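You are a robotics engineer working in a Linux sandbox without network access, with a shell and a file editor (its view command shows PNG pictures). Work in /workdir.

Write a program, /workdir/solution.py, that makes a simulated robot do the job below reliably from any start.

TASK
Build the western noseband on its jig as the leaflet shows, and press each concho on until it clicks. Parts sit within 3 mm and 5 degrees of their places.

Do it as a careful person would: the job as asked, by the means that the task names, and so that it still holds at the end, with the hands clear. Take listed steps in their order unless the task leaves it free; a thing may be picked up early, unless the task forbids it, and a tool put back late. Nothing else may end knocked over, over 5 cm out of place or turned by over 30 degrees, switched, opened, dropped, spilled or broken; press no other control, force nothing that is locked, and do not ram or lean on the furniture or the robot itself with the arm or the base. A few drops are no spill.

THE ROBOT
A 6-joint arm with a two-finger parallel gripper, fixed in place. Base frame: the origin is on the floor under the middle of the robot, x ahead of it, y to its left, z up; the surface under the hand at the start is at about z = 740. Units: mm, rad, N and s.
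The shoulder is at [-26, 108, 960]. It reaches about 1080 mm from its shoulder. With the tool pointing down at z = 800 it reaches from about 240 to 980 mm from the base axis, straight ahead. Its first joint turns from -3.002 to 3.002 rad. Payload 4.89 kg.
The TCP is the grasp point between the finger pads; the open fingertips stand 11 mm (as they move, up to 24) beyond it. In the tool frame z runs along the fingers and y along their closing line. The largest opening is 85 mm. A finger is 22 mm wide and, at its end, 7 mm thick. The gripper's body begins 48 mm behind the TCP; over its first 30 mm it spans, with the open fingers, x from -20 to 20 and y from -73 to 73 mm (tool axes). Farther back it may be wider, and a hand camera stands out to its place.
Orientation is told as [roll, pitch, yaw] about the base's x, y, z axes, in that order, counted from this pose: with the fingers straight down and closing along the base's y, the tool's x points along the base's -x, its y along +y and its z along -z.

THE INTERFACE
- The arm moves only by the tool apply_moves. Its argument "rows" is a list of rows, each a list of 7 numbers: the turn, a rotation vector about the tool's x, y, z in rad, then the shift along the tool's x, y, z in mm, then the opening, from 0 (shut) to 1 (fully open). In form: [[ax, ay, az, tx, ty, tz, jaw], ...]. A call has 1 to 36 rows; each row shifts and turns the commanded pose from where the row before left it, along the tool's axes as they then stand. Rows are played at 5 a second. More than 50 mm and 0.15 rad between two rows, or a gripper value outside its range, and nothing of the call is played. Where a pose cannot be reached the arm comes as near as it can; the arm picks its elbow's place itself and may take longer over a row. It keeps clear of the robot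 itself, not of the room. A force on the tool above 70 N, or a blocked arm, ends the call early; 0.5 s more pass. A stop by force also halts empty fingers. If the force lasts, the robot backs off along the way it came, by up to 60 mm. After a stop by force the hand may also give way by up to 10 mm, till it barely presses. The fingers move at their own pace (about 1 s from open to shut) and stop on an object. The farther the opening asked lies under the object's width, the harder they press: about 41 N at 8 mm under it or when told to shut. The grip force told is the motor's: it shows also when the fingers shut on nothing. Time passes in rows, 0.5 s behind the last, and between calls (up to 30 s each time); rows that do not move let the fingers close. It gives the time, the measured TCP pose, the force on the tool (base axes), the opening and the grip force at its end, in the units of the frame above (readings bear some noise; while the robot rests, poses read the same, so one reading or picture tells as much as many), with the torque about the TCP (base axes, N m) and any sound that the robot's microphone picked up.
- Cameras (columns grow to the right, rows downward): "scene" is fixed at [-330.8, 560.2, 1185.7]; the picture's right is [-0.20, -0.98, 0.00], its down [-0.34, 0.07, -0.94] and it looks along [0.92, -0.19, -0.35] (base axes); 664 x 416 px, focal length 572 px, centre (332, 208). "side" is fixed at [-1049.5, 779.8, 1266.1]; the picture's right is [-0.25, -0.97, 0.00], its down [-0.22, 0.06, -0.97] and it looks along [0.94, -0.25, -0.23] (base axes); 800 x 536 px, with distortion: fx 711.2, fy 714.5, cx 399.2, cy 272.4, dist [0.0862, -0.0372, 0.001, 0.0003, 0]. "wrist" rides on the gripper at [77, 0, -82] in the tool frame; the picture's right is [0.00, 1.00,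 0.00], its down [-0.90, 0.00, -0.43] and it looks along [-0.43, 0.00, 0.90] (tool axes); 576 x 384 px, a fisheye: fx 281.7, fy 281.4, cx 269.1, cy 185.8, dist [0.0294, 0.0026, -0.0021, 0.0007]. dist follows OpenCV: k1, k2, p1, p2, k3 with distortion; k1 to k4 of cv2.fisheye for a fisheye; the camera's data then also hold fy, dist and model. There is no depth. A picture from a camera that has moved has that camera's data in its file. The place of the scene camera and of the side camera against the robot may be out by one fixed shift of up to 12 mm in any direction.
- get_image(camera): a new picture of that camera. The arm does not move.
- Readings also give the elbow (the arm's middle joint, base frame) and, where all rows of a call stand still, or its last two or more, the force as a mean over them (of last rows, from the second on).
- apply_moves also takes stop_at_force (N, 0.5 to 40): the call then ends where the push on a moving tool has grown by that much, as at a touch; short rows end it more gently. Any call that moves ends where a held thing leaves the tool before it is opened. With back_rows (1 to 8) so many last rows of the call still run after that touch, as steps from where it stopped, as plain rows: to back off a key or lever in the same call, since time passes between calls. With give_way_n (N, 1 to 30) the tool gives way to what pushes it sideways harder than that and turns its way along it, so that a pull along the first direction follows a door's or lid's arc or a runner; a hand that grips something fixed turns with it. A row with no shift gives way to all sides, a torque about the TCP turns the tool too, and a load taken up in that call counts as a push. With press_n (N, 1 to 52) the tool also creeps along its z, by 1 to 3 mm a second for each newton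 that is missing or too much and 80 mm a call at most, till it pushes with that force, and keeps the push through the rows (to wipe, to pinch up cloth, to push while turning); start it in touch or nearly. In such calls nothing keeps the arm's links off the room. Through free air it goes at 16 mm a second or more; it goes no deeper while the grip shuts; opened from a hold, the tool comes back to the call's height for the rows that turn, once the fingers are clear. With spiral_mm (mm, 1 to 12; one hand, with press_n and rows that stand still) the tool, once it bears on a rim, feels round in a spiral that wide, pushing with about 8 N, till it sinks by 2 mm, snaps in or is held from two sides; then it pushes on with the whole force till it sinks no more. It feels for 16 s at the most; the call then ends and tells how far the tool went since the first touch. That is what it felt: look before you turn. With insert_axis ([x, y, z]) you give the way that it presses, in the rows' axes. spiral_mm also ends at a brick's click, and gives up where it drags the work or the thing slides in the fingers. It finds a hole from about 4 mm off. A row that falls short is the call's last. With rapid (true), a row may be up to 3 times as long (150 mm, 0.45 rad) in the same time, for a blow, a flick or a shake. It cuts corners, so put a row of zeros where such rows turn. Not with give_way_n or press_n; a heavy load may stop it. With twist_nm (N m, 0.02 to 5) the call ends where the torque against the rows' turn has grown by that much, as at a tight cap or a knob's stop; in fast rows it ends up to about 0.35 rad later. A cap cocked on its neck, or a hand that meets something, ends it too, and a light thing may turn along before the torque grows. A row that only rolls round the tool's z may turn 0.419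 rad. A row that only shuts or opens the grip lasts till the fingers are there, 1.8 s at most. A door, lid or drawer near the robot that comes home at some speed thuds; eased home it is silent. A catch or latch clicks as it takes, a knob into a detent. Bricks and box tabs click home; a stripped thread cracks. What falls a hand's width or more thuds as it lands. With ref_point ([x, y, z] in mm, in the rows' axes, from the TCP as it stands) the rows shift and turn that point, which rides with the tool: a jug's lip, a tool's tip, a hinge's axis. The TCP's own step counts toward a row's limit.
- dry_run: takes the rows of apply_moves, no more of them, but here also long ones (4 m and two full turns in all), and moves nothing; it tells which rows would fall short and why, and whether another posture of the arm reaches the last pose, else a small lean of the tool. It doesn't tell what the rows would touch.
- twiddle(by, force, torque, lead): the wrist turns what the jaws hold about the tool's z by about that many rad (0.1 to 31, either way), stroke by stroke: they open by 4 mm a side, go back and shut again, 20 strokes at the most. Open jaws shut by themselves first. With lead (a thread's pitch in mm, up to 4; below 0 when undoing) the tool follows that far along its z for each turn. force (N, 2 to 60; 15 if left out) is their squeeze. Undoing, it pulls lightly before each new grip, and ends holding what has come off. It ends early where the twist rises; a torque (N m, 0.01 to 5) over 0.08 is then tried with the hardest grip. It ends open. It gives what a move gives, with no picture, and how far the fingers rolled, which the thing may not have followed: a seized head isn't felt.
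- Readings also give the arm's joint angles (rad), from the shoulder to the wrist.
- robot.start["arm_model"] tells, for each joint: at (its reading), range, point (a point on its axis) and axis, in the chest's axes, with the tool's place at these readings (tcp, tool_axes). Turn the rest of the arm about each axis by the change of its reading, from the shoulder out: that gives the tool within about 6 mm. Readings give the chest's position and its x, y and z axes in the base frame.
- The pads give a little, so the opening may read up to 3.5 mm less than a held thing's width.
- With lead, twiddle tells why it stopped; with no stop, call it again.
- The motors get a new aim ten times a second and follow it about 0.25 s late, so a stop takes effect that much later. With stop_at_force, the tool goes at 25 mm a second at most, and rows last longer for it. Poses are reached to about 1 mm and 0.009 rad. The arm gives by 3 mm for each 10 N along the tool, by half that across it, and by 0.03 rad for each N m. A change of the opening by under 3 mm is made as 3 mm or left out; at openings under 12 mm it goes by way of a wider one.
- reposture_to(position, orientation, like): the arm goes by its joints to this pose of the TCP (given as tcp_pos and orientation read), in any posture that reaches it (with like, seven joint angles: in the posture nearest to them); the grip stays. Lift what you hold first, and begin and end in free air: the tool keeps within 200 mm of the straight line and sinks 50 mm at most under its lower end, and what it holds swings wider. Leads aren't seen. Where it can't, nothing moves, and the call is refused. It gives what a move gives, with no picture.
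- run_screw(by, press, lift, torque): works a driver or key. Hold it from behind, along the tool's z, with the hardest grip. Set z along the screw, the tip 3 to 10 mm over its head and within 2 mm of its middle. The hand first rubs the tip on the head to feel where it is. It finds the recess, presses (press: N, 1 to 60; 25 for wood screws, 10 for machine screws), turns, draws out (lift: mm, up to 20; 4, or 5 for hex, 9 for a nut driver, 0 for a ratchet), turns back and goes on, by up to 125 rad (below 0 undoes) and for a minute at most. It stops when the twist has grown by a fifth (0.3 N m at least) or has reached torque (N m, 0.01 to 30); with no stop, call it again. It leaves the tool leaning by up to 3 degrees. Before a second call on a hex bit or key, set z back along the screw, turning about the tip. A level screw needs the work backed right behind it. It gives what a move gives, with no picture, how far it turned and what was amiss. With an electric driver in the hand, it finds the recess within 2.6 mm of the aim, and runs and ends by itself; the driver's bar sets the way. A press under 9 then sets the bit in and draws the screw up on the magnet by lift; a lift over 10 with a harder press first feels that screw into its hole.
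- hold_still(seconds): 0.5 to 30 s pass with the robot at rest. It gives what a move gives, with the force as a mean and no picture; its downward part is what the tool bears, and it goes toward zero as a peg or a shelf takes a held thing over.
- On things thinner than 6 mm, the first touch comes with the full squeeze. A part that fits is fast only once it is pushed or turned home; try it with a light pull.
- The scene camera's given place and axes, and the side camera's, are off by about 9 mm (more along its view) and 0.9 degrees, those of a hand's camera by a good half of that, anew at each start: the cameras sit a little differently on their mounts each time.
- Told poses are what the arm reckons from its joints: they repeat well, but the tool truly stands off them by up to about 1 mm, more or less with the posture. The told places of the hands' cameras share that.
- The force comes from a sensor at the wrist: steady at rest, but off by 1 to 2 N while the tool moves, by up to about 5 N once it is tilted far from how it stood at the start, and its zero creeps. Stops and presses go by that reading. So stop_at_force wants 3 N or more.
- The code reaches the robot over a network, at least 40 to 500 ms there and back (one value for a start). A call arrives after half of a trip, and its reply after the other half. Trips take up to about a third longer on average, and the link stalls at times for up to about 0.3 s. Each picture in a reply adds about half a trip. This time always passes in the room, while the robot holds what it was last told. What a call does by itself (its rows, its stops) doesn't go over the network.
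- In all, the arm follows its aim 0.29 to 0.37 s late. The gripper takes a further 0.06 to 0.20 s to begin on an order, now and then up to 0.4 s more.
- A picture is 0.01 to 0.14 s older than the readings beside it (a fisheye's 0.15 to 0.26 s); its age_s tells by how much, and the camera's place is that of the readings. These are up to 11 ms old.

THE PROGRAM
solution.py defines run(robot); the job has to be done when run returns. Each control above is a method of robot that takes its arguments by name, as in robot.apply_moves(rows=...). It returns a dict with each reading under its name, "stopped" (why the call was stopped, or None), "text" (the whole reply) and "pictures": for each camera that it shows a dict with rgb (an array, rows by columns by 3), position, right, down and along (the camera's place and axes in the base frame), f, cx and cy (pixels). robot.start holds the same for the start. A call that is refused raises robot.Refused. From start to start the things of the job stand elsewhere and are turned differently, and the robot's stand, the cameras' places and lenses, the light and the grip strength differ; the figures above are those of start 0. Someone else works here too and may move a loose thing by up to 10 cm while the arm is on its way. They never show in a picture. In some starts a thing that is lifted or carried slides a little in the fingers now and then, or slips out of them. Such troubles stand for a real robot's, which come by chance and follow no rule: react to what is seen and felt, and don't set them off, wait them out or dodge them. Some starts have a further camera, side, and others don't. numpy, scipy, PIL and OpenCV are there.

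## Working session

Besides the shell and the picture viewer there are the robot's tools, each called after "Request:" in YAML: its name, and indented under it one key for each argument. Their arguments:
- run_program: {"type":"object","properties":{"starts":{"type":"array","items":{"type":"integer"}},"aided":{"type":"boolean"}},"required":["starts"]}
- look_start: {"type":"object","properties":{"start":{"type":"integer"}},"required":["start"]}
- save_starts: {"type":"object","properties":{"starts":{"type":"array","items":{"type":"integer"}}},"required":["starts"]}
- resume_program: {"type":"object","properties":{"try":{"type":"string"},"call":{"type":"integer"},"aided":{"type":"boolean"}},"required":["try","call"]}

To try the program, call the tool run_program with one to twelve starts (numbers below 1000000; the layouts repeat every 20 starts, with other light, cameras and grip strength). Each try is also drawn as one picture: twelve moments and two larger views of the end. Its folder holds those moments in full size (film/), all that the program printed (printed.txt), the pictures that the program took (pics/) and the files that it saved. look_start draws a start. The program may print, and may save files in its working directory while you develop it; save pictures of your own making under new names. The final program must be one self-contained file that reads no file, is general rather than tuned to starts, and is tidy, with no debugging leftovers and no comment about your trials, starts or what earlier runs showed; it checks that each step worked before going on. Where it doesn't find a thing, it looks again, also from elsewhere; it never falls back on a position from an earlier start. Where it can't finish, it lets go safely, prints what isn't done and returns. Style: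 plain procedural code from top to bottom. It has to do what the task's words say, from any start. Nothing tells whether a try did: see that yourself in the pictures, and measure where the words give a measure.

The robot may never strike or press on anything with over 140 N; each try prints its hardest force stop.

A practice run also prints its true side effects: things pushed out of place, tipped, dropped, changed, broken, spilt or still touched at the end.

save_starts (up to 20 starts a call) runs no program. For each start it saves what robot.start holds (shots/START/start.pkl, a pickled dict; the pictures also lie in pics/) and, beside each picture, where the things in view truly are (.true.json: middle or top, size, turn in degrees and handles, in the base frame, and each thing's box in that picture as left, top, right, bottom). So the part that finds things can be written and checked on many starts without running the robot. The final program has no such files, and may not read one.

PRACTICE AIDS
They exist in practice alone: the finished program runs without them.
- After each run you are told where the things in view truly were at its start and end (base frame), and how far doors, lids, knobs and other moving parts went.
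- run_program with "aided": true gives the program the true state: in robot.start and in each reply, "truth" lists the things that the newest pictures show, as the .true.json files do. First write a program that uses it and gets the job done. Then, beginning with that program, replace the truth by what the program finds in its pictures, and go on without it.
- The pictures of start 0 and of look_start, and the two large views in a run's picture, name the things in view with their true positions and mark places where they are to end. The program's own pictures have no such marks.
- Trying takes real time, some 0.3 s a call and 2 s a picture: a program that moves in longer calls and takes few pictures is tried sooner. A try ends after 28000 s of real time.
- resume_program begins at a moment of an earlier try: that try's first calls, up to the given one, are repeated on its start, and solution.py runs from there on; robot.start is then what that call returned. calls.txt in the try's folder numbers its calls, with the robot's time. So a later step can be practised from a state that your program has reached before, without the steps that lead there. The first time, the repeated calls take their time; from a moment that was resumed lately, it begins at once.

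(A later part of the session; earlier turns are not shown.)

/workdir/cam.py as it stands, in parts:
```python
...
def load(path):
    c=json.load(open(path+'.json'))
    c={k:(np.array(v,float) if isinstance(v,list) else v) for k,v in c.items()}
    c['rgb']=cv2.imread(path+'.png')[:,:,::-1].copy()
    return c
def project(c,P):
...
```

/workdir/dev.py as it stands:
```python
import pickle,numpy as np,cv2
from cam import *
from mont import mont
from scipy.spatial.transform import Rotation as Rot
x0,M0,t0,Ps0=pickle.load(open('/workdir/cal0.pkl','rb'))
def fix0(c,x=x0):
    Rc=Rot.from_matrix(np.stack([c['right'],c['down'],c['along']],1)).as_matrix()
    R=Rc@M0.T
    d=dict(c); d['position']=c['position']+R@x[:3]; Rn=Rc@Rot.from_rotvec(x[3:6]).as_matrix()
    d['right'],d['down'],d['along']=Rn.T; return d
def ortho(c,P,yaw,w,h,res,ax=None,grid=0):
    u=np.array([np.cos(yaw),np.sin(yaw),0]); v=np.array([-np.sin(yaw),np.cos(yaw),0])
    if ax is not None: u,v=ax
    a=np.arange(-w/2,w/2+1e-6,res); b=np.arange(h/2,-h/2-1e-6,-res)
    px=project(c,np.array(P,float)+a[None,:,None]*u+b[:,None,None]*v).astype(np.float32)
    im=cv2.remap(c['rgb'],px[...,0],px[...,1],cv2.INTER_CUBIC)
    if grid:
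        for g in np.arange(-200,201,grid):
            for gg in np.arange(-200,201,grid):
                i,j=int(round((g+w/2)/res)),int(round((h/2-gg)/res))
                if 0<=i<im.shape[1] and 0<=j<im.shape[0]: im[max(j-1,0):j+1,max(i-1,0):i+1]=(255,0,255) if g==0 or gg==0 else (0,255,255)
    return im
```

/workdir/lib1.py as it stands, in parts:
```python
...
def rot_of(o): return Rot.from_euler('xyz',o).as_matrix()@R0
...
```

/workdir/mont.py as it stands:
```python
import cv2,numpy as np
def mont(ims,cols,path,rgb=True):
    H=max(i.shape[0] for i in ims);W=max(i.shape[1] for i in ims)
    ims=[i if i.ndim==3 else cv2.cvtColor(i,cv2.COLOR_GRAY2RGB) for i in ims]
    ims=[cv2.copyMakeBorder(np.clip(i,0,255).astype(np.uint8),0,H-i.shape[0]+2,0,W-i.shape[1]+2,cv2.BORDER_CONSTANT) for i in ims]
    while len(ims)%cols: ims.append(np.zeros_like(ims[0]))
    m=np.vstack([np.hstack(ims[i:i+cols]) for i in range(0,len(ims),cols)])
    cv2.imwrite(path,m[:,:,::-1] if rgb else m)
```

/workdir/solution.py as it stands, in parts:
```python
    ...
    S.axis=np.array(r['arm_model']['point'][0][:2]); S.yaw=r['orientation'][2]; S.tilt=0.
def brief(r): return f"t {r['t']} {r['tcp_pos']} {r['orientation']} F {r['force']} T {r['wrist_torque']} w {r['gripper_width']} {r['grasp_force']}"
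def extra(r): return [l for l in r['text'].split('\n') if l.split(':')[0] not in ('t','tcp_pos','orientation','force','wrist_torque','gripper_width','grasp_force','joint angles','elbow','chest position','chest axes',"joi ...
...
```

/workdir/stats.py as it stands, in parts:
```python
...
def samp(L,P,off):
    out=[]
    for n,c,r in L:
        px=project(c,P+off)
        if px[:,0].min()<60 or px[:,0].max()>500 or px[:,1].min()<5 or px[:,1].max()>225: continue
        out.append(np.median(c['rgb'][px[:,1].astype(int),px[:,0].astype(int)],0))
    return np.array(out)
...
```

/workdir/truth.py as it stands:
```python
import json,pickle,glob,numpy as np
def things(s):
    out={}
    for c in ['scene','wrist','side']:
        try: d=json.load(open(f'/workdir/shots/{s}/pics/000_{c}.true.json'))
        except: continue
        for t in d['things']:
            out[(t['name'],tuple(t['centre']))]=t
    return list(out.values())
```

```bash
cd /workdir && sed -i 's/px\[:,1\].max()>225/(px[:,1].max()>235 and (px[:,0].min()<185 or px[:,0].max()>345 or px[:,1].max()>330))/; s/    w=np.median(d\[.noseband jig.\],0);/    if not d["noseband jig"]: continue\n    w=np.median(d["noseband jig"],0);/' stats.py && python3 stats.py
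```

```text
1 white [238.75 234.5  217.75] [236. 233.]
2 white [203.75 198.   178.5 ] [193.5 202.5]
3 white [202.25 194.   176.25] [205. 216. 181. 183.]
4 white [209.5 205.  186. ] [205.]
5 white [175.   172.   154.75] [176. 168.]
6 white [177.75 162.25 144.  ] [152.5 172. ]
7 white [204.5  205.25 194.  ] [211.  199.5]
8 white [201.  193.5 173.5] [190. 197.]
9 white [203.   203.75 189.25] [222.  185.5]
10 white [212.  201.5 182. ] [201.5]
11 white [245.5 245.  237. ] [255. 235.]
12 white [194.  187.5 164.5] [182.5 192.5]
noseband jig         24 mean [-0.    0.    0.    0.03 -0.09] min [-0.01 -0.02 -0.09 -0.   -0.13] max [ 0.    0.01  0.11  0.09 -0.02]
black backing strap  18 mean [ 0.08  0.01 -1.54  0.11 -0.07] min [ 0.05 -0.05 -1.62  0.06 -0.14] max [ 0.14  0.06 -1.42  0.18  0.  ]
table                45 mean [-0.22 -0.09 -0.75 -0.19 -0.19] min [-0.24 -0.13 -1.08 -0.24 -0.23] max [-0.19 -0.06 -0.48 -0.12 -0.12]
tan stitched strap   15 mean [ 0.65 -0.56 -1.25  0.68 -0.65] min [ 0.62 -0.66 -1.42  0.62 -0.76] max [ 0.68 -0.47 -1.03  0.74 -0.58]
turquoise diamond    28 mean [-1.01  0.03 -0.97 -0.98 -0.06] min [-1.14 -0.   -1.11 -1.12 -0.1 ] max [-0.91  0.05 -0.82 -0.89 -0.01]
black rosette        54 mean [ 0.07  0.01 -1.64  0.1  -0.09] min [ 0.02 -0.1  -1.95  0.02 -0.18] max [ 0.12  0.07 -1.28  0.21  0.01]
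red rosette          44 mean [ 1.12 -0.09 -1.23  1.15 -0.18] min [ 0.4  -0.26 -1.63  0.43 -0.36] max [ 1.31 -0.01 -0.86  1.4  -0.1 ]
wood                 38 mean [ 0.14 -0.27 -0.4   0.17 -0.36] min [ 0.11 -0.32 -0.7   0.13 -0.41] max [ 0.17 -0.23 -0.16  0.24 -0.29]
natural rosette      32 mean [ 0.25 -0.31 -0.27  0.28 -0.4 ] min [ 0.17 -0.34 -0.41  0.19 -0.44] max [ 0.28 -0.27 -0.12  0.36 -0.33]
```

```bash
cd /workdir && cat > t1.py <<'E'
from dev import *
from lib1 import rot_of
np.set_printoptions(linewidth=200,suppress=True)
for run in ('003_start0','005_start1','005_start11'):
    L=pickle.load(open(f'runs/{run}/log.pkl','rb')); print(run)
    for n,c,r in L:
        if n in('early','touch'): continue
        Rc=Rot.from_matrix(np.stack([c['right'],c['down'],c['along']],1)).as_matrix()
        a=np.radians(25.5); M=np.array([[0,-np.cos(a),-np.sin(a)],[1,0,0],[0,-np.sin(a),np.cos(a)]])
        R=Rc@M.T; R2=rot_of(r['orientation'])
        print(np.array(r['tcp_pos']).round(),round(r['orientation'][2],1),(c['position']-R@[77,0,-82]-r['tcp_pos']).round(2),(1000*Rot.from_matrix(R@R2.T).as_rotvec()).round(1))
E
python3 t1.py | awk 'NR<=14 || NR>19'
python3 -c "
from dev import *
from scipy.ndimage import map_coordinates as mc
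np.set_printoptions(linewidth=200,suppress=True)
L=pickle.load(open('runs/004_start0/log.pkl','rb'))
ims=[]
for i,P,y in ((17,(483,660,761),-45),(27,(908.5,213,761),-42.4)):
    im=ortho(fix0(L[i][1]),P,np.radians(y),280,90,.25,grid=0); ims.append(ortho(fix0(L[i][1]),P,np.radians(y),280,90,.25,grid=10))
    g=im.astype(float); g=cv2.GaussianBlur(g,(0,0),2)[...,1]; gy=np.gradient(g,axis=0)
    xs=np.array([0,10,20,30,40,50,60,70,80,90,100,110,120,125,128])
    for sg in (1,-1):
        top=[];bot=[]
        for x in xs:
            col=gy[:,int((140+sg*x)/.25)]; top.append(45-.25*col[:150].argmin()); bot.append(45-.25*(210+col[210:].argmax()))
        print(np.array(top));print(np.array(bot))
mont(ims,1,'v/a.png')
"
```

```text
003_start0
[630. 326. 929.] 0.4 [ 0.07 -0.96 -0.1 ] [ 1.5  0.4 -0.1]
[656. 336. 823.] 0.4 [ 0.06 -0.55 -0.1 ] [1.4 0.4 0.2]
[693. 350. 828.] 0.4 [-0.47 -0.83 -0.41] [1.5 0.7 0.3]
[601. 315. 817.] 0.4 [ 0.23 -1.06 -0.23] [ 1.1  1.7 -0. ]
[637. 357. 823.] 1.2 [-0.24 -0.81 -0.32] [0.9 1.1 0.8]
[607. 358. 822.] 1.9 [-0.2  -0.68 -0.11] [-0.5  0.8 -0.2]
[617. 331. 929.] 1.9 [ 0.09 -0.9  -0.02] [-0.5  0.8  0.1]
[586. 337. 823.] 2.7 [-0.27 -0.72  0.06] [ 0.   0.8 -0.4]
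[583. 314. 822.] -3.0 [-0.09 -0.87  0.1 ] [1.  0.2 1.2]
[620. 324. 849.] 1.9 [ 0.06 -0.69 -0.12] [0.7 1.4 0.8]
[600. 377. 825.] 1.9 [-0.05 -0.95  0.02] [-0.2  1.6  0.4]
[624. 323. 848.] 0.4 [ 0.2  -0.81 -0.14] [0.2 1.2 1.6]
[676. 343. 826.] 0.4 [-0.03 -0.8  -0.1 ] [ 0.7  1.3 -0. ]
005_start1
[232. 533. 941.] 1.3 [ 1.41 -0.17 -0.24] [ 1.   0.8 -1.1]
[420. 429. 940.] 0.9 [ 0.94 -0.1  -0.04] [-1.1 -1.3 -0. ]
[555. 263. 940.] 0.5 [ 0.87 -0.24  0.11] [ 0.2 -0.8 -0.6]
[617.  58. 940.] 0.1 [ 1.03 -0.22  0.02] [ 0.4 -0.8  0.9]
[832. 109. 940.] 0.1 [ 1.1  -0.42 -0.14] [ 0.8 -2.5  0. ]
[761. 342. 940.] 0.5 [ 1.06  0.15 -0.15] [ 0.8 -0.3 -1.7]
[621. 542. 941.] 0.8 [ 0.99 -0.41  0.24] [ 0.1  0.5 -1.1]
[426. 689. 941.] 1.1 [ 1.33 -0.44  0.05] [ 1.5  1.4 -1.5]
005_start11
[233. 533. 941.] 1.3 [1.07 0.72 0.1 ] [ 1.1 -1.  -0.5]
[420. 428. 941.] 0.9 [0.78 0.74 0.08] [-1.  -1.9 -1.2]
[554. 262. 940.] 0.5 [ 1.    0.83 -0.2 ] [-0.6 -0.4 -1.1]
[617.  58. 940.] 0.1 [0.55 1.01 0.06] [-1.2 -0.2  0.2]
[832. 109. 940.] 0.1 [ 0.82  0.54 -0.19] [ 1.   0.1 -1.5]
[761. 342. 940.] 0.5 [0.83 0.73 0.08] [-0.2 -0.5 -1.4]
[621. 542. 940.] 0.8 [1.17 0.73 0.02] [-0.3 -0.3 -1.1]
[425. 688. 940.] 1.1 [ 1.13  0.6  -0.05] [ 0.9 -1.3 -1. ]
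[36.5  36.5  35.75 35.   33.25 31.5  29.75 27.25 24.75 21.75 19.25 16.75 14.75 14.5  14.25]
[-38.5  -38.   -37.5  -36.25 -34.75 -33.   -30.75 -28.5  -25.75 -23.25 -20.5  -17.75 -16.25 -16.   -15.  ]
[36.5  36.25 35.75 34.75 33.   31.25 29.   26.75 23.75 21.25 18.5  16.   14.5  14.   13.  ]
[-38.5  -38.25 -37.5  -36.5  -34.75 -32.75 -30.75 -28.5  -26.   -23.25 -20.5  -18.   -16.75 -16.25 -15.25]
[30.5  30.25 29.75 28.5  27.25 25.5  23.25 21.   18.5  15.75 17.25 10.75  9.25 13.   12.  ]
[-34.   -33.75 -33.   -32.   -30.25 -28.5  -26.25 -23.75 -21.   -18.25 -15.5  -13.   -11.25 -10.75 -14.  ]
[30.5  30.   29.25 28.   26.5  24.5  22.5  19.75 17.   14.5  11.75  9.25  7.75 11.   10.25]
[-34.   -33.75 -33.25 -32.   -30.75 -28.75 -27.   -24.25 -22.   -19.25 -16.75 -14.25 -12.75 -12.25 -15.  ]
```

View /workdir/v/a.png

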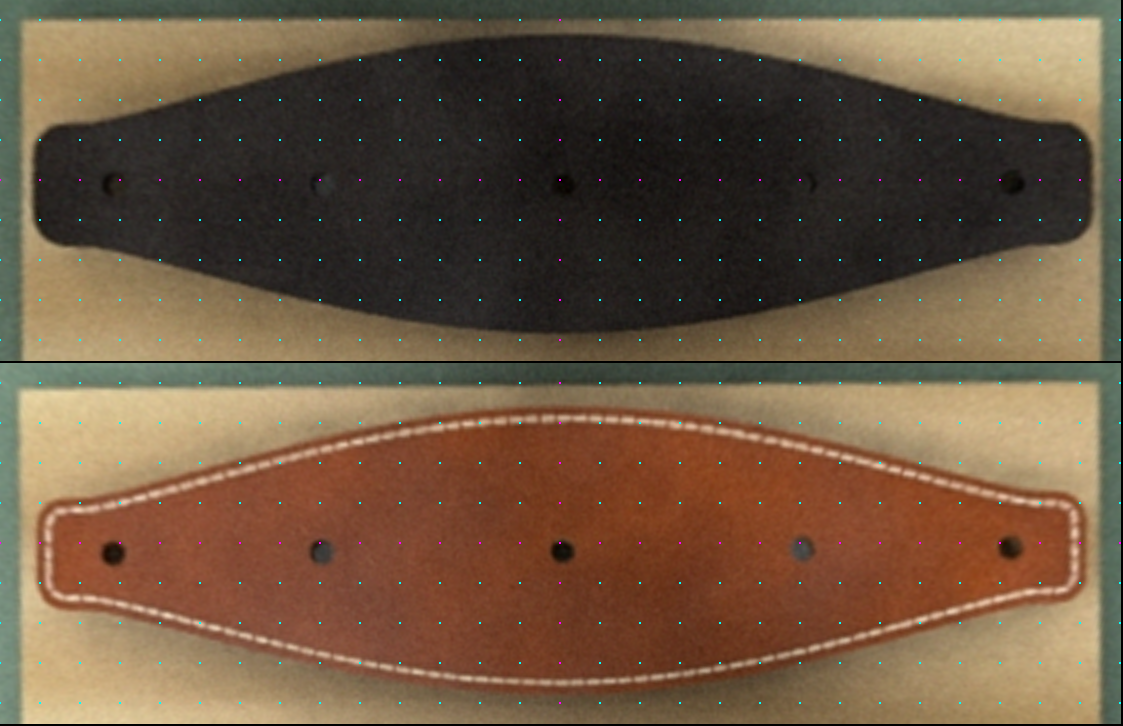

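```bash
cd /workdir && cat > t2.py <<'E'
from dev import *
from scipy.ndimage import map_coordinates as mc
from scipy.optimize import minimize
np.set_printoptions(linewidth=200,suppress=True)
L=pickle.load(open('runs/004_start0/log.pkl','rb')); F=[fix0(c) for n,c,r in L]
ims=[];ims2=[]
def ncc(a,b,m):
    a=a[m].astype(float).ravel();b=b[m].astype(float).ravel();a-=a.mean();b-=b.mean();return a@b/np.sqrt((a@a)*(b@b))
for name,i,P,r in (('brass',30,(725,164),7),('silver',34,(799,98),9),('star',38,(705,68),12)):
    # centre by symmetry in the top view, height by agreement of the views
    best=None
    for z in np.arange(758,772,.25):
        o=ortho(F[i],(*P,z),0,60,60,.25).astype(np.float32).mean(2)
        yy,xx=np.mgrid[-120:121,-120:121]*.25
        k=(abs(np.hypot(xx,yy)-r*.8)<r*.2).astype(np.float32)[60:-60,60:-60]
        m=cv2.filter2D(o,-1,k); m[:60]=m[-60:]=m[:,:60]=m[:,-60:]=1e9; a,b=np.unravel_index(m.argmin(),m.shape)
        Q=(P[0]+xx[a,b],P[1]-yy[a,b],z)
        os=[ortho(F[i+j],Q,0,30,30,.25) for j in range(3)]; mk=np.hypot(xx,yy)[60:-60,60:-60]<r
        s=ncc(os[0],os[1],mk)+ncc(os[0],os[2],mk)
        if best is None or s>best[0]: best=(s,Q)
    print(name,best); Q=best[1]
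    ims.append(ortho(F[i],Q,np.radians(-43),36,36,.125,grid=2)); 
    ims2.append(ortho(F[i+2],Q,np.radians(-135),36,36,.125,grid=2))
for name,i,P,R in (('nat',8,(487,534,760),20),('red',11,(422,599,760),17),('blk',14,(357,664,760),21)):
    P=np.array(P,float)
    g=F[i]['rgb'].astype(float)+5; g={'nat':np.log(g[...,0]/g[...,1]),'red':np.log(g[...,0]/g[...,1]),'blk':-g[...,0]}[name]
    for it in range(3):
        a=np.radians(np.arange(0,360,1.)); n=np.stack([np.cos(a-np.pi/4),np.sin(a-np.pi/4),0*a],1); s=np.arange(R-4,R+3,.05)
        px=project(F[i],P+n[:,None]*s[None,:,None]); v=mc(g,[px[...,1],px[...,0]],order=3)
        v=cv2.GaussianBlur(v,(0,0),sigmaX=6,sigmaY=1); rr=s[np.gradient(v,axis=1).argmin(1)]
        P+=2*(n*rr[:,None]).mean(0)
    f=np.fft.rfft(rr)/180; k=10+abs(f[10:40]).argmax()
    print(name,P.round(2),'mean r',rr.mean().round(2),np.percentile(rr,[3,97]),'n',k,'amp',abs(f[k]).round(2),'lobe at deg',np.degrees(-np.angle(f[k])/k).round(1))
u=np.array([.731,-.682,0]);z=np.array([0,0,1.])
mont(ims+ims2+[cv2.resize(L[41][1]['rgb'][::-1,::-1][60:130,160:300],None,fx=2,fy=2,interpolation=cv2.INTER_CUBIC)],4,'v/a.png')
E
python3 t2.py
```

```text
brass (np.float64(1.8591050067777637), (np.float64(731.25), np.float64(149.75), np.float64(764.75)))
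silver (np.float64(1.7121006053833745), (np.float64(797.75), np.float64(89.75), np.float64(765.0)))
star (np.float64(1.7889155896432558), (np.float64(720.0), np.float64(73.5), np.float64(765.0)))
nat [487.29 533.04 760.  ] mean r 19.88 [18.65 20.7 ] n 18 amp 0.56 lobe at deg 10.0
red [422.24 598.08 760.  ] mean r 16.33 [15.65 16.75] n 18 amp 0.43 lobe at deg -9.8
blk [357.22 663.21 760.  ] mean r 20.26 [19.0885 21.05  ] n 18 amp 0.76 lobe at deg -9.9
```

View /workdir/v/a.png

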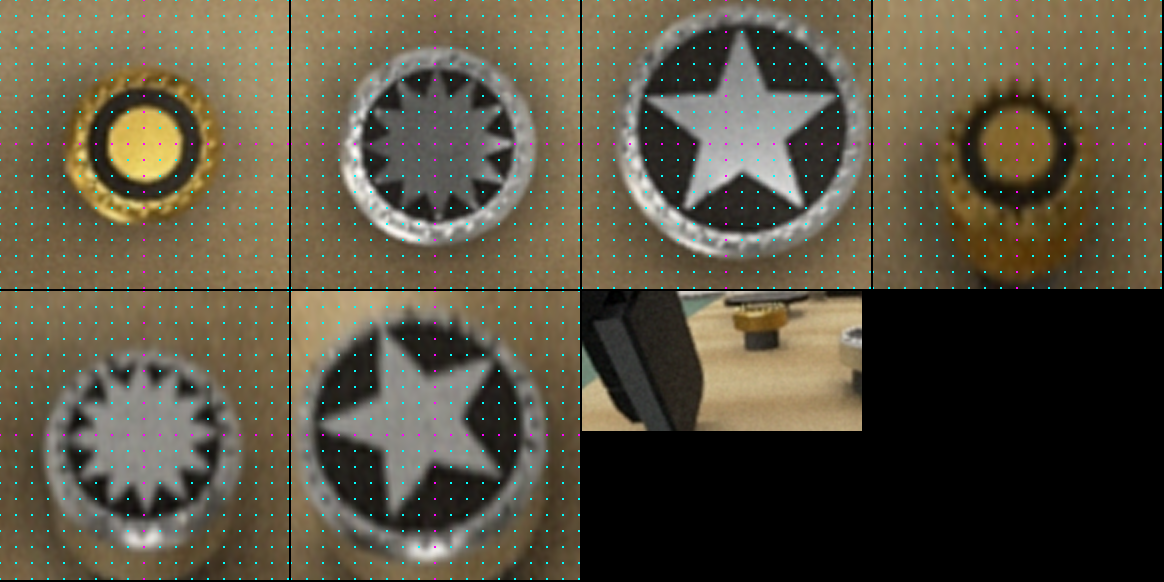

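```bash
cd /workdir
mkdir -p src && cat > src/a_head.py <<'E'
"""Builds the western noseband on its jig, guided by the hand camera and by touch.

Lengths are in mm and angles in rad. A pose is a pair (position, rotation matrix) in the base frame.
A part's own frame has its origin under its hole, x along the noseband and z up.
"""
from types import SimpleNamespace

import cv2
import numpy as np
from scipy.interpolate import CubicSpline
from scipy.ndimage import map_coordinates
from scipy.spatial.transform import Rotation

UP = np.array([0.0, 0.0, 1.0])
BENCH_Z = 740.0
BOARD, STAND, JIG_HEIGHT = 9.0, 17.5, 20.0
POCKETS = (-112.0, -60.0, 0.0, 60.0, 112.0)
POST_HEIGHT, POCKET_DEPTH = 20.0, 2.0
FULL_OPEN = 85.0


class Trouble(Exception):
    """A step could not be completed."""


def turn_z(angle):
    return Rotation.from_euler("z", angle).as_matrix()


def wrap(angle, period=2 * np.pi):
    return (angle + period / 2) % period - period / 2


def yaw_of(rot):
    return np.arctan2(rot[1, 0], rot[0, 0])


def flat(angle):
    return np.array([np.cos(angle), np.sin(angle), 0.0])


E
cat > src/b_shapes.py <<'E'
# ---------------------------------------------------------------- shapes of the parts

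def circle(radius, x=0.0, lobes=0, depth=0.0):
    angle = np.linspace(0, 2 * np.pi, 360, endpoint=False)
    radii = radius - depth * (1 - np.abs(np.cos(lobes * (angle - np.pi / 2) / 2)))
    return np.stack([x + radii * np.cos(angle), radii * np.sin(angle)], 1)


def box(x0, x1, half_width):
    return np.array([[x0, -half_width], [x1, -half_width], [x1, half_width], [x0, half_width]], float)


def star(rays, tip, valley):
    angle = np.pi / 2 + np.arange(2 * rays) * np.pi / rays
    return np.tile([tip, valley], rays)[:, None] * np.stack([np.cos(angle), np.sin(angle)], 1)


def strap(inset):
    half_width = CubicSpline([0, 30, 60, 90, 110, 119], [37.1, 35.2, 29.7, 22.1, 16.8, 15.1], bc_type="clamped")
    x = np.linspace(0, 119, 35)
    corner = np.linspace(np.pi / 2, 0, 8)
    quarter = np.vstack([np.stack([x, half_width(x) - inset * np.hypot(1, half_width(x, 1))], 1),
                         [124.5, 7.1] + (8 - inset) * np.stack([np.cos(corner), np.sin(corner)], 1)])
    half = np.vstack([quarter[::-1], quarter[1:] * [-1, 1]])
    return np.vstack([half, -half])


def rim(outline, z, face=1, wall=1, step=1.5):
    """Points along a closed outline: place, tangent and the normals of the two faces that meet there."""
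    closed = np.vstack([outline, outline[:1]])
    length = np.r_[0, np.cumsum(np.linalg.norm(np.diff(closed, axis=0), axis=1))]
    marks = np.linspace(0, length[-1], max(16, int(length[-1] / step)), endpoint=False) + step / 2
    at = lambda s: np.stack([np.interp(s % length[-1], length, closed[:, k]) for k in (0, 1)] + [z + 0 * s], 1)
    tangent = at(marks + 0.3) - at(marks - 0.3)
    tangent /= np.linalg.norm(tangent, axis=1, keepdims=True)
    return np.stack([at(marks), tangent, 0 * tangent + face * UP, wall * np.cross(tangent, UP)], 1)


def slab(outline, height, step=1.5):
    return [rim(outline, height, step=step), rim(outline, 0, face=-1, step=step)]


def marks(z, *outlines, step=1.0):
    return [rim(outline, z, wall=0, step=step) for outline in outlines]


def part(colour, outline, height, edges, width, period, across=np.pi / 2, grip_x=0.0):
    """period: turn after which it looks the same; across, width, grip_x: the line along which it is gripped."""
    return SimpleNamespace(colour=colour, outline=outline, height=height, edges=np.vstack(edges), width=width,
                           period=period, across=across, grip_x=grip_x)


def strap_part(colour, inset, stitches=()):
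    holes = [circle(3, x) for x in POCKETS]
    edges = slab(strap(inset), 3, 3) + marks(3, *holes) + marks(3, *map(strap, stitches), step=4)
    return part(colour, strap(inset), 3, edges, 74.2 - 2 * inset, np.pi)


def rosette(colour, radius):
    outline = circle(radius, lobes=18, depth=radius / 10.5)
    edges = [rim(outline, 3, step=0.8), rim(outline, 0, face=-1)] + marks(3, circle(3))
    return part(colour, outline, 3, edges, 2 * radius, np.pi / 9, across=None)


def concho(colour, radius, face, pattern, period):
    edges = [rim(circle(radius), 5.5), rim(circle(radius), 0, face=-1)] + marks(8, circle(face), pattern, step=0.8)
    return part(colour, circle(radius), 8, edges, 2 * radius, period, across=None)


RHOMBUS = np.array([[34.9, 0], [0, 28.7], [-34.9, 0], [0, -28.7]])
DEE_BLOCK = box(-13.5, 22.5, 11.5)
DEE_RING = np.vstack([[[21, -14.3]], circle(14.3, 28)[np.r_[270:360:10, 0:91:10]], [[21, 14.3]]])
DEE_GAP = np.vstack([[[23, -11.3]], circle(11.3, 28)[np.r_[270:360:10, 0:91:10]], [[23, 11.3]]])
JIG_TOP = box(-145, 145, 52)
PARTS = {
    "jig": part("white", JIG_TOP, 0, marks(0, JIG_TOP, step=4), 104, np.pi),
    "post": part("brass", circle(8), 2, slab(circle(8), 2, 0.8), 5, 0, across=None),
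    "black strap": strap_part("black", 0),
    "tan strap": strap_part("tan", 1.5, stitches=(4.4, 5.8)),
    "diamond": part("teal", RHOMBUS, 3, slab(RHOMBUS, 3) + marks(3, circle(3)), 44.3, np.pi,
                    across=np.arctan2(34.9, 28.7)),
    "black rosette": rosette("black", 21),
    "red rosette": rosette("red", 17),
    "natural rosette": rosette("natural", 20),
    "dee clip": part("metal", np.vstack([DEE_BLOCK[:2], DEE_RING, DEE_GAP[::-1], DEE_BLOCK[2:]]), 6,
                     slab(DEE_BLOCK, 6, 1) + marks(6, circle(3), step=0.6) + marks(3, DEE_RING[1:-1], DEE_GAP[1:-1]),
                     23, 2 * np.pi, grip_x=2.0),
    "star concho": concho("metal", 15.7, 13.1, star(5, 12.9, 5.4), 2 * np.pi / 5),
    "silver concho": concho("metal", 12.2, 9.7, star(12, 9.5, 6.7), np.pi / 6),
    "brass concho": concho("brass", 9.3, 6.9, circle(4.7), 0),
}
POCKET_EDGES = np.vstack(marks(0, *[circle(8.3, x) for x in POCKETS], step=2))


E
cat > src/d_vision.py <<'E'
# ---------------------------------------------------------------- the hand camera

# Log ratios of red and of blue to green, after white balance.
SWATCHES = [("bench", -0.22, -0.09), ("bench", -0.32, -0.10), ("wood", 0.13, -0.25), ("wood", 0.19, -0.38),
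            ("natural", 0.24, -0.28), ("natural", 0.32, -0.38), ("tan", 0.65, -0.56), ("tan", 0.50, -0.40),
            ("red", 1.10, -0.10), ("red", 0.55, -0.03), ("teal", -0.90, 0.03), ("grey", -0.01, 0.03),
            ("grey", 0.08, 0.0), ("brass", 0.19, -0.66), ("brass", 0.30, -1.10), ("brass", 0.02, -0.45)]

eye = SimpleNamespace(error=np.zeros(6), mount=None, cast=None)


def finger_reach(opening):
    """How far the fingertips stand beyond the TCP."""
    return np.sqrt(57.15 ** 2 - (opening / 2 - 6) ** 2) - 33.15


def read_picture(data, opening):
    axes = Rotation.from_matrix(np.stack([data["right"], data["down"], data["along"]], 1)).as_matrix()
    rgb = data["rgb"].astype(np.float32)
    soft = cv2.GaussianBlur(rgb, (0, 0), 0.8)
    red, green, blue = cv2.split(soft)
    contrast = cv2.merge([soft.mean(2), 1.5 * (red - green), blue - green])
    pic = SimpleNamespace(told=(np.array(data["position"], float), axes), opening=opening, rgb=soft,
                          contrast=contrast / (0.5 + cv2.GaussianBlur(soft.mean(2), (0, 0), 6)[..., None] / 200),
                          focal=np.array([data["f"], data.get("fy", data["f"])]),
                          centre=np.array([data["cx"], data["cy"]]), dist=np.array(data["dist"], float))
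    return pic


def camera_pose(pic, error=None):
    error = eye.error if error is None else error
    position, axes = pic.told
    return position + axes @ error[:3], axes @ Rotation.from_rotvec(error[3:]).as_matrix()


def tool_pose(pic):
    rot = pic.told[1] @ eye.mount[1].T
    return pic.told[0] - rot @ eye.mount[0], rot


def project(pic, points, error=None):
    position, axes = camera_pose(pic, error)
    local = (points - position) @ axes
    radius = np.hypot(local[..., 0], local[..., 1]) + 1e-9
    angle = np.arctan2(radius, local[..., 2])
    bent = angle * np.polyval([*pic.dist[::-1], 1], np.minimum(angle, 1.4) ** 2)
    return pic.centre + pic.focal * local[..., :2] * (bent / radius)[..., None]


def clear_view(pic, cover=()):
    """Mask of the pixels that the hand, and any other sets of points in cover, leave free."""
    mask = np.zeros(pic.rgb.shape[:2], np.uint8)
    cv2.circle(mask, tuple(pic.centre.astype(int).tolist()), int(1.05 * pic.focal[0]), 1, -1)
    position, rot = tool_pose(pic)
    tip, pad = finger_reach(pic.opening), pic.opening / 2
    finger = [(12.5, pad - 0.7, pad + 9, tip + 0.7), (12.5, pad - 0.7, pad + 18, tip - 38)]
    knuckle = [(20, pad + 1, pad + 40, tip - 33), (20, 2, 75, -56), (38, 0, 75, -66)]
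    hand = [position + np.array([[sx * x, sy * y, z] for x, *ys, z in solid for y in ys for sx in (1, -1)]) @ rot.T
            for solid in (finger, knuckle) for sy in (1, -1)]
    for points in hand + list(cover):
        points = np.vstack([points, (points[:, None] + points[None]).reshape(-1, 3) / 2])
        cv2.fillConvexPoly(mask, cv2.convexHull(project(pic, points).round().astype(np.int32)), 0)
    mask[:2] = mask[-2:] = mask[:, :2] = mask[:, -2:] = 0
    return mask


def chroma(rgb):
    logs = np.log(rgb + 3)
    return logs[..., [0, 2]] - logs[..., 1:2], logs.mean(-1)


def balance_white(pics):
    """The bench's green tells the colour cast of the light."""
    ratios = np.vstack([chroma(pic.rgb)[0][(clear_view(pic) > 0) & (pic.rgb[..., 1] > 50)] for pic in pics])
    green = ratios[(ratios[:, 0] < -0.09) & (ratios[:, 1] < -0.04)]
    if len(green) < 2000:
        raise Trouble("the bench is not in view")
    eye.cast = np.median(green, 0) - SWATCHES[0][1:]


def colour_masks(pic):
    ratios, level = chroma(pic.rgb)
    distance = np.stack([((ratios - eye.cast - swatch[1:]) ** 2).sum(-1) for swatch in SWATCHES])
    nearest = distance.argmin(0)
    masks = {name: np.isin(nearest, [k for k, swatch in enumerate(SWATCHES) if swatch[0] == name])
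             for name in {swatch[0] for swatch in SWATCHES}}
    free = clear_view(pic) > 0
    whites = np.r_[level[masks["bench"] & free] + 0.75, level[masks["wood"] & free] + 0.4, 5.0]
    level = level - np.median(whites)
    masks["white"] = masks["grey"] & (level > -0.55)
    masks["black"] = masks["grey"] & (level < -0.95)
    masks["metal"] = masks["grey"]
    masks["ground"] = masks["bench"] | masks["wood"]
    return masks


def plan_view(pics, colours, centre, reach, z, pitch):
    """Maps of colours on a level plane as seen from above, and of where that plane was seen at all."""
    steps = np.arange(-reach, reach + pitch / 2, pitch)
    grid = np.stack(np.broadcast_arrays(centre[0] + steps, centre[1] + steps[:, None], z), -1)
    total = np.zeros(grid.shape[:2] + (len(colours) + 1,))
    for pic in pics:
        if not hasattr(pic, "masks"):
            pic.masks = colour_masks(pic)
        pixels = project(pic, grid).astype(np.float32)
        warp = lambda image: cv2.remap(image.astype(np.float32), pixels, None, cv2.INTER_LINEAR)
        sight = camera_pose(pic)[0] - grid
        steepness = sight[..., 2] / np.linalg.norm(sight, axis=-1)
        weight = (warp(clear_view(pic)) > 0.99) * (steepness > 0.5) * steepness ** 30
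        total += weight[..., None] * np.stack([warp(pic.masks[c]) for c in colours] + [1 + 0 * weight], -1)
    seen = total[..., -1] > 0
    maps = (total[..., :-1] / np.where(seen, total[..., -1], 1)[..., None]).astype(np.float32)
    return grid, [maps[..., k] for k in range(len(colours))], seen.astype(np.float32)


def spot(name, pics, centre, reach, z, ground="ground"):
    """Rough poses of a kind of part whose top lies at height z, as (score, pose), the best first."""
    shape = PARTS[name]
    size = np.linalg.norm(shape.outline, axis=1).max()
    pitch = 3.0 if size > 100 else 1.0
    grid, (own, around), seen = plan_view(pics, (shape.colour, ground), centre, reach + size + 8, z, pitch)
    half = int((size + 14) / pitch)
    yaws = [0.0] if shape.across is None and name != "jig" else np.arange(0, shape.period, np.radians(4 if size > 100 else 10))
    scores = []
    for yaw in yaws:
        body = np.zeros((2 * half + 1,) * 2, np.uint8)
        corners = half + shape.outline @ turn_z(yaw)[:2, :2].T / pitch
        cv2.fillPoly(body, [(16 * corners).astype(np.int32)], 1, shift=4)
        gap = cv2.distanceTransform(1 - body, cv2.DIST_L2, 5)
        share = []
        for image, kernel in ((own, body), (around, (gap > 2) & (gap < 5))):
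            kernel = kernel.astype(np.float32) / kernel.sum()
            sums = [cv2.filter2D(layer, -1, kernel, borderType=cv2.BORDER_CONSTANT) for layer in (image, seen)]
            share.append(sums[0] / np.maximum(sums[1], 0.8))
        scores.append(share[0] * share[1])
    best, which = np.max(scores, 0), np.argmax(scores, 0)
    found = []
    while best.max() > 0.2 and len(found) < 12:
        index = np.unravel_index(best.argmax(), best.shape)
        found.append((best[index], (grid[index] - shape.height * UP, turn_z(yaws[which[index]]))))
        best[np.linalg.norm(grid - grid[index], axis=-1) < size + 6] = 0
    return found


def edges_in(pic, edges, pose, error=None):
    """Where a model's edges fall in a picture: pixels, normals there, and which edges face the camera."""
    position, rot = pose
    viewpoint = (camera_pose(pic, error)[0] - position) @ rot
    if callable(edges):
        edges = edges(viewpoint)
    sight = viewpoint - edges[:, 0]
    sight /= np.linalg.norm(sight, axis=1, keepdims=True)
    facing = np.maximum((sight * edges[:, 2]).sum(1), (sight * edges[:, 3]).sum(1)) > 0.15
    pixels, ahead = project(pic, position + np.stack([edges[:, 0], edges[:, 0] + 0.1 * edges[:, 1]]) @ rot.T, error)
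    along = (ahead - pixels) / (np.linalg.norm(ahead - pixels, axis=1, keepdims=True) + 1e-9)
    return pixels, along[:, ::-1] * [1, -1], facing


def edge_candidates(pic, pixels, normals, span):
    """The strongest colour edges across each model point: their offsets in pixels and strengths from 0 to 1."""
    offsets = np.arange(-span, span + 0.1, 0.5)
    at = (pixels[:, None] + normals[:, None] * offsets[:, None]).astype(np.float32)
    profile = cv2.remap(pic.contrast, at, None, cv2.INTER_CUBIC, borderMode=cv2.BORDER_REPLICATE)
    slope = np.linalg.norm(profile[:, 2:] - profile[:, :-2], axis=-1)
    left, middle, right = slope[:, :-2], slope[:, 1:-1], slope[:, 2:]
    peaks = np.where((middle > left) & (middle >= right), middle, 0)
    places = offsets[2:-2] + 0.25 * (right - left) / np.maximum(2 * middle - left - right, 1e-6)
    order = np.argsort(-peaks, 1)[:, :5]
    peaks = np.take_along_axis(peaks, order, 1)
    return np.take_along_axis(places, order, 1), peaks ** 2 / (peaks ** 2 + 5.0 ** 2)


def match_edges(pics, masks, outline_at, spread):
    """Finds the parameters, within about their spread of zero, that lay a model's edges on those in the pictures.

    outline_at(pic, parameters) gives what edges_in gives. Returns the parameters and, for each
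    picture, the share of the model's edges that were found.
    """
    free = np.diag(spread)[:, np.asarray(spread) > 0]
    state = np.zeros(free.shape[1])
    for wide in (True, False, False):
        slopes, places, strengths, owner = [], [], [], []
        for k, (pic, mask) in enumerate(zip(pics, masks)):
            pixels, normals, shown = outline_at(pic, free @ state)
            shown &= map_coordinates(mask, pixels.T[::-1], order=0) > 0
            if not shown.any():
                continue
            moved = [outline_at(pic, free @ (state + step))[0] - pixels for step in 0.01 * np.eye(len(state))]
            slopes.append(np.einsum("kij,ij->ik", moved, normals)[shown] / 0.01)
            span = np.clip(2.2 * np.linalg.norm(slopes[-1], axis=1).max(), 5, 40) if wide else 4
            place, strength = edge_candidates(pic, pixels[shown], normals[shown], span)
            places.append(place), strengths.append(strength), owner.append(np.full(len(place), k))
        if not slopes:
            return free @ state, np.zeros(len(pics))
        slopes, places, strengths, owner = map(np.concatenate, (slopes, places, strengths, owner))

        def agree(trials, blur):
            misses = places - (trials @ slopes.T)[..., None]
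            weights = strengths * np.exp(-0.5 * (misses / blur) ** 2)
            pick = weights.argmax(-1)[..., None]
            return np.take_along_axis(weights, pick, -1)[..., 0], np.take_along_axis(misses, pick, -1)[..., 0]

        trials, blurs = np.zeros((1, len(state))), [1.0, 0.8, 0.7]
        if wide:
            coarse = max(1.5, 0.4 * np.linalg.norm(slopes, axis=1).mean())
            trials = np.vstack([trials, 0.8 * np.random.default_rng(0).normal(size=(300, len(state)))])
            trials = trials[np.r_[0, np.argsort(-agree(trials, coarse)[0].sum(1))[:15]]]
            blurs = np.geomspace(coarse, 0.8, 10)
        for blur in blurs:
            weights, misses = agree(trials, blur)
            normal = np.einsum("ti,ij,ik->tjk", weights, slopes, slopes, optimize=True) + 4 * np.eye(len(state))
            pull = (weights * misses) @ slopes - 4 * (state + trials)
            trials = trials + np.linalg.solve(normal, pull[..., None])[..., 0]
        weights = agree(trials, 0.8)[0]
        best = (weights.sum(1) - 2 * ((state + trials) ** 2).sum(1)).argmax()
        state = state + trials[best]
    return free @ state, np.array([weights[best][owner == k].sum() / max(30, (owner == k).sum()) for k in range(len(pics))])


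def shifted(pose, change, axes=np.eye(3)):
    return pose[0] + axes @ change[:3], Rotation.from_rotvec(axes @ change[3:6]).as_matrix() @ pose[1]


def fit_pose(pics, edges, pose, spread, axes=np.eye(3), cover=()):
    """Refines a pose; spread tells how far it may be off along and about the given axes."""
    outline_at = lambda pic, change: edges_in(pic, edges, shifted(pose, change, axes))
    change, support = match_edges(pics, [clear_view(pic, cover) for pic in pics], outline_at, spread)
    return shifted(pose, change, axes), support


def post_edges(viewpoint):
    """The flange's rims and the shank's silhouette, as seen from a point in the post's frame."""
    sight = (viewpoint - 10 * UP) / np.linalg.norm(viewpoint - 10 * UP)
    side = np.cross(UP, sight) / (np.hypot(*sight[:2]) + 1e-9)
    heights = np.r_[np.arange(3, 17, 0.7), 17.5, 18.3, 19.1]
    radii = np.interp(heights, [17, 20], [2.5, 1.1])
    facing = sight * (np.hypot(*sight[:2]) > 0.25)
    shank = [[way * radius * side + z * UP, UP, facing, facing] for z, radius in zip(heights, radii) for way in (1, -1)]
    tip = [[(19.7 - 0.2 * abs(s)) * UP + s * side + np.cross(sight, side) * 0.7 * abs(sight[2]), side, facing, facing]
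           for s in np.linspace(-0.6, 0.6, 6)]
    return np.vstack([PARTS["post"].edges, shank, tip])


E
cat > off.py <<'E'
import pickle,sys,time
from mont import mont
src=''.join(open(f'/workdir/src/{f}').read() for f in ('a_head.py','b_shapes.py','d_vision.py'))
exec(src)
np.set_printoptions(linewidth=200,suppress=True,precision=2)
_a=np.radians(25.5)
eye.mount=(np.array([77,0,-82.]),np.array([[0,-np.cos(_a),-np.sin(_a)],[1,0,0],[0,-np.sin(_a),np.cos(_a)]]))
def loadlog(run):
    out=[]
    for n,c,r in pickle.load(open(f'/workdir/runs/{run}/log.pkl','rb')):
        p=read_picture(c,r['gripper_width']); p.name=n; p.raw=c['rgb']; p.r=r; out.append(p)
    return out
def overlay(pic,edges,pose,half=None,zoom=3,mask=True):
    px,n,sh=edges_in(pic,edges,pose); m=clear_view(pic)
    sh&=map_coordinates(m,px.T[::-1],order=0)>0
    im=cv2.resize(pic.raw,None,fx=zoom,fy=zoom,interpolation=cv2.INTER_CUBIC)
    for p in px[sh]: 
        x,y=((p+.5)*zoom-.5).round().astype(int); im[y:y+1+(zoom>2),x:x+1+(zoom>2)]=(0,255,0)
    if half:
        c=((project(pic,pose[0])+.5)*zoom).astype(int); h=int(half*zoom); im=cv2.copyMakeBorder(im,h,h,h,h,0)[max(c[1],0):c[1]+2*h,max(c[0],0):c[0]+2*h]
    return im[::-1,::-1].copy()
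COL=dict(bench=(60,120,70),wood=(170,140,90),natural=(255,150,200),tan=(200,80,0),red=(255,0,0),teal=(0,255,255),grey=(128,128,128),brass=(255,255,0),white=(255,255,255),black=(0,0,0))
def labels(pic):
    m=colour_masks(pic); im=np.zeros_like(pic.raw)
    for k,c in COL.items(): im[m[k]]=c
    v=clear_view(pic)==0; im[v]=(pic.raw[v]*.7+[0,0,70]).astype(np.uint8)
    return im[::-1,::-1]
E
python3 -c "
from off import *
ims=[]
for s,i in ((6,1),(11,1),(7,4),(3,5)):
    P=loadlog(f'005_start{s}'); balance_white(P); print(eye.cast); ims.append(labels(P[i]))
P=loadlog('003_start0'); balance_white(P); x=pickle.load(open('cal0.pkl','rb'))[0]; eye.error=np.r_[eye.mount[1].T@x[:3],x[3:]]; print(eye.error*[1,1,1,1e3,1e3,1e3])
T=[p for p in P if p.name=='touch']; ims+=[labels(T[3]),labels(T[6])]
mont(ims,3,'v/a.png')
"
```

```text
[ 0.1 -0.1]
[ 0.02 -0.05]
[ 0.01 -0.03]
[ 0.07 -0.11]
[ 3.68 -4.05 -0.3  -5.6   1.01 -5.81]
```

View /workdir/v/a.png

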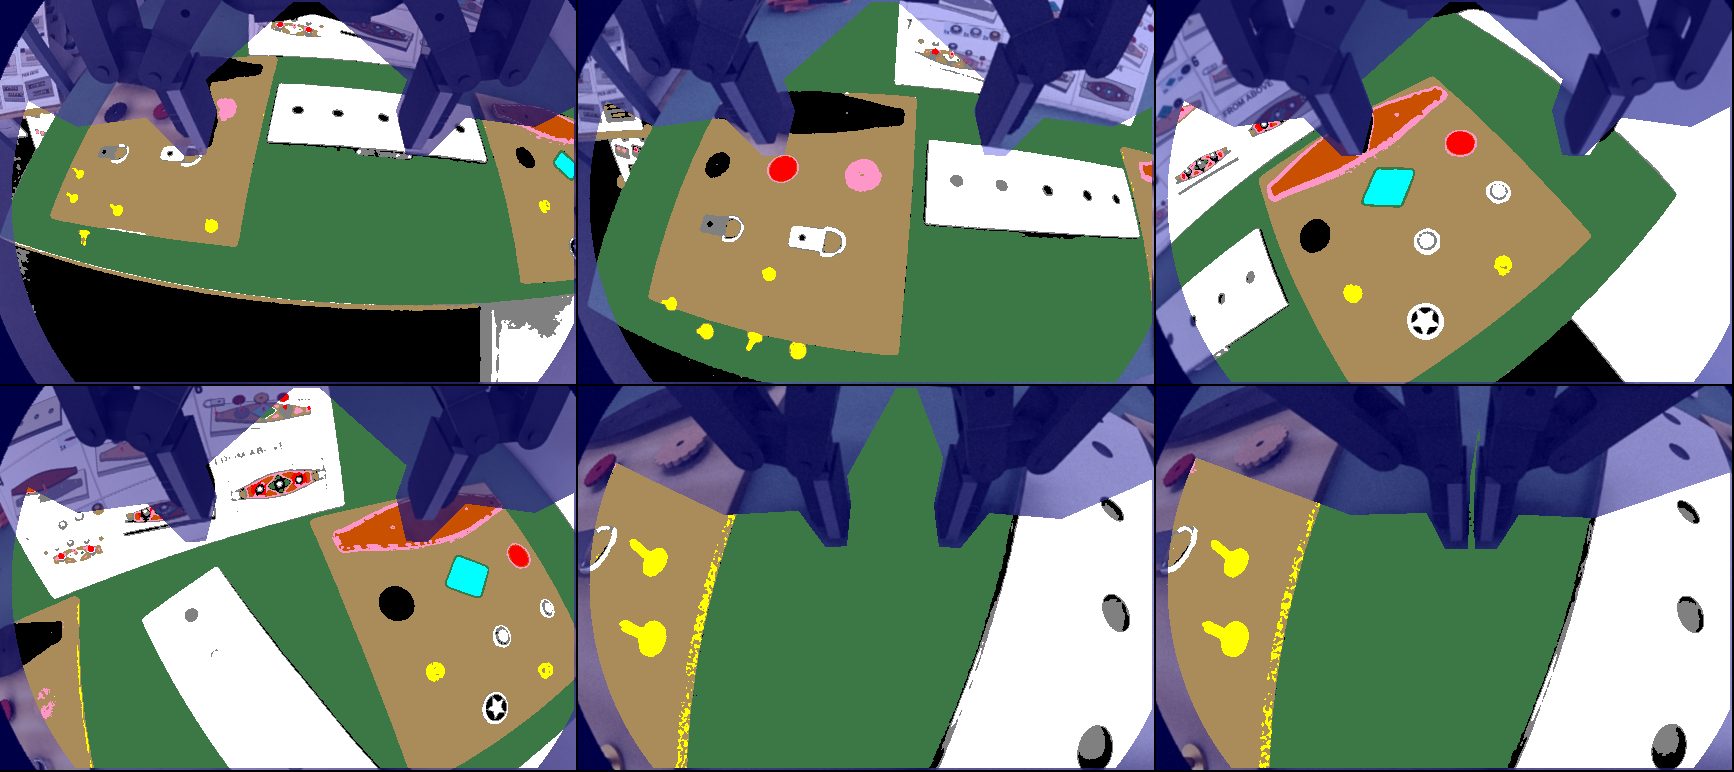

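```bash
cd /workdir && cat > t3.py <<'E'
from off import *
from truth import things
NM={'jig':'noseband jig','post':'rivet post','black strap':'black backing strap','tan strap':'tan stitched strap','diamond':'turquoise diamond'}
N={'post':5,'black rosette':2,'red rosette':2,'dee clip':2,'silver concho':2,'brass concho':2}
res={}
for s in range(1,13):
    P=loadlog(f'005_start{s}'); balance_white(P); T=things(s); t0=time.time()
    for k,sh in PARTS.items():
        z=760 if k=='jig' else 748 if k=='post' else 757.5+sh.height
        f=spot(k,P,(560,420),480,z)
        tr=[t for t in T if t['name']==NM.get(k,k)]
        n=N.get(k,1)
        if tr:
            ok=[min(np.linalg.norm(p[0][:2]-t['centre'][:2]) for t in tr)<25 for sc,p in f]
        else: ok=[i<n for i in range(len(f))]
        good=[sc for (sc,p),o in zip(f,ok) if o]; bad=[sc for (sc,p),o in zip(f,ok) if not o]
        res.setdefault(k,[]).append(f"{len(good)}:{min(good,default=0):.2f}/{max(bad,default=0):.2f}")
    print(s,round(time.time()-t0,1),end=' ')
print()
for k,v in res.items(): print(k.ljust(16),' '.join(v))
E
python3 t3.py
cat > t4.py <<'E'
from off import *
P=loadlog('004_start0'); balance_white(P); x=pickle.load(open('cal0.pkl','rb'))[0]; eye.error=np.r_[eye.mount[1].T@x[:3],x[3:]]
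ims=[]
for k,i,c in (('post',0,(443,462)),('dee clip',4,(408,503)),('natural rosette',8,(487,534)),('red rosette',11,(422,599)),('black rosette',14,(357,664)),('black strap',17,(483,660)),('diamond',24,(850,148)),('tan strap',27,(908,212)),('brass concho',30,(731,150)),('silver concho',34,(798,90)),('star concho',38,(720,73))):
    sh=PARTS[k]; t0=time.time()
    z=751 if k=='post' else 757.5+sh.height
    f=spot(k,P[i:i+1],c,15,z); pose=f[0][1]
    E=post_edges if k=='post' else sh.edges
    sy=0 if sh.period==0 else min(.1,sh.period/3) if sh.across is not None else sh.period/3
    out=[]
    for pics in (P[i:i+2],[P[i],P[i+2]]):
        q,sup=fit_pose(pics,E,pose,[2,2,1.5,0,0,sy]); out.append(f"{q[0]} {np.degrees(yaw_of(q[1])):.1f} {sup}")
    print(k.ljust(16),round(f[0][0],2),*out,round(time.time()-t0,2))
    if 'strap' not in k: ims.append(overlay(P[i+2],E,q,70,2))
mont(ims,5,'v/a.png')
E
python3 t4.py
```

```text
Still running in the background as job /tmp/bash_jobs.1000/35e1d2ca8c32 (pid 1665).
```

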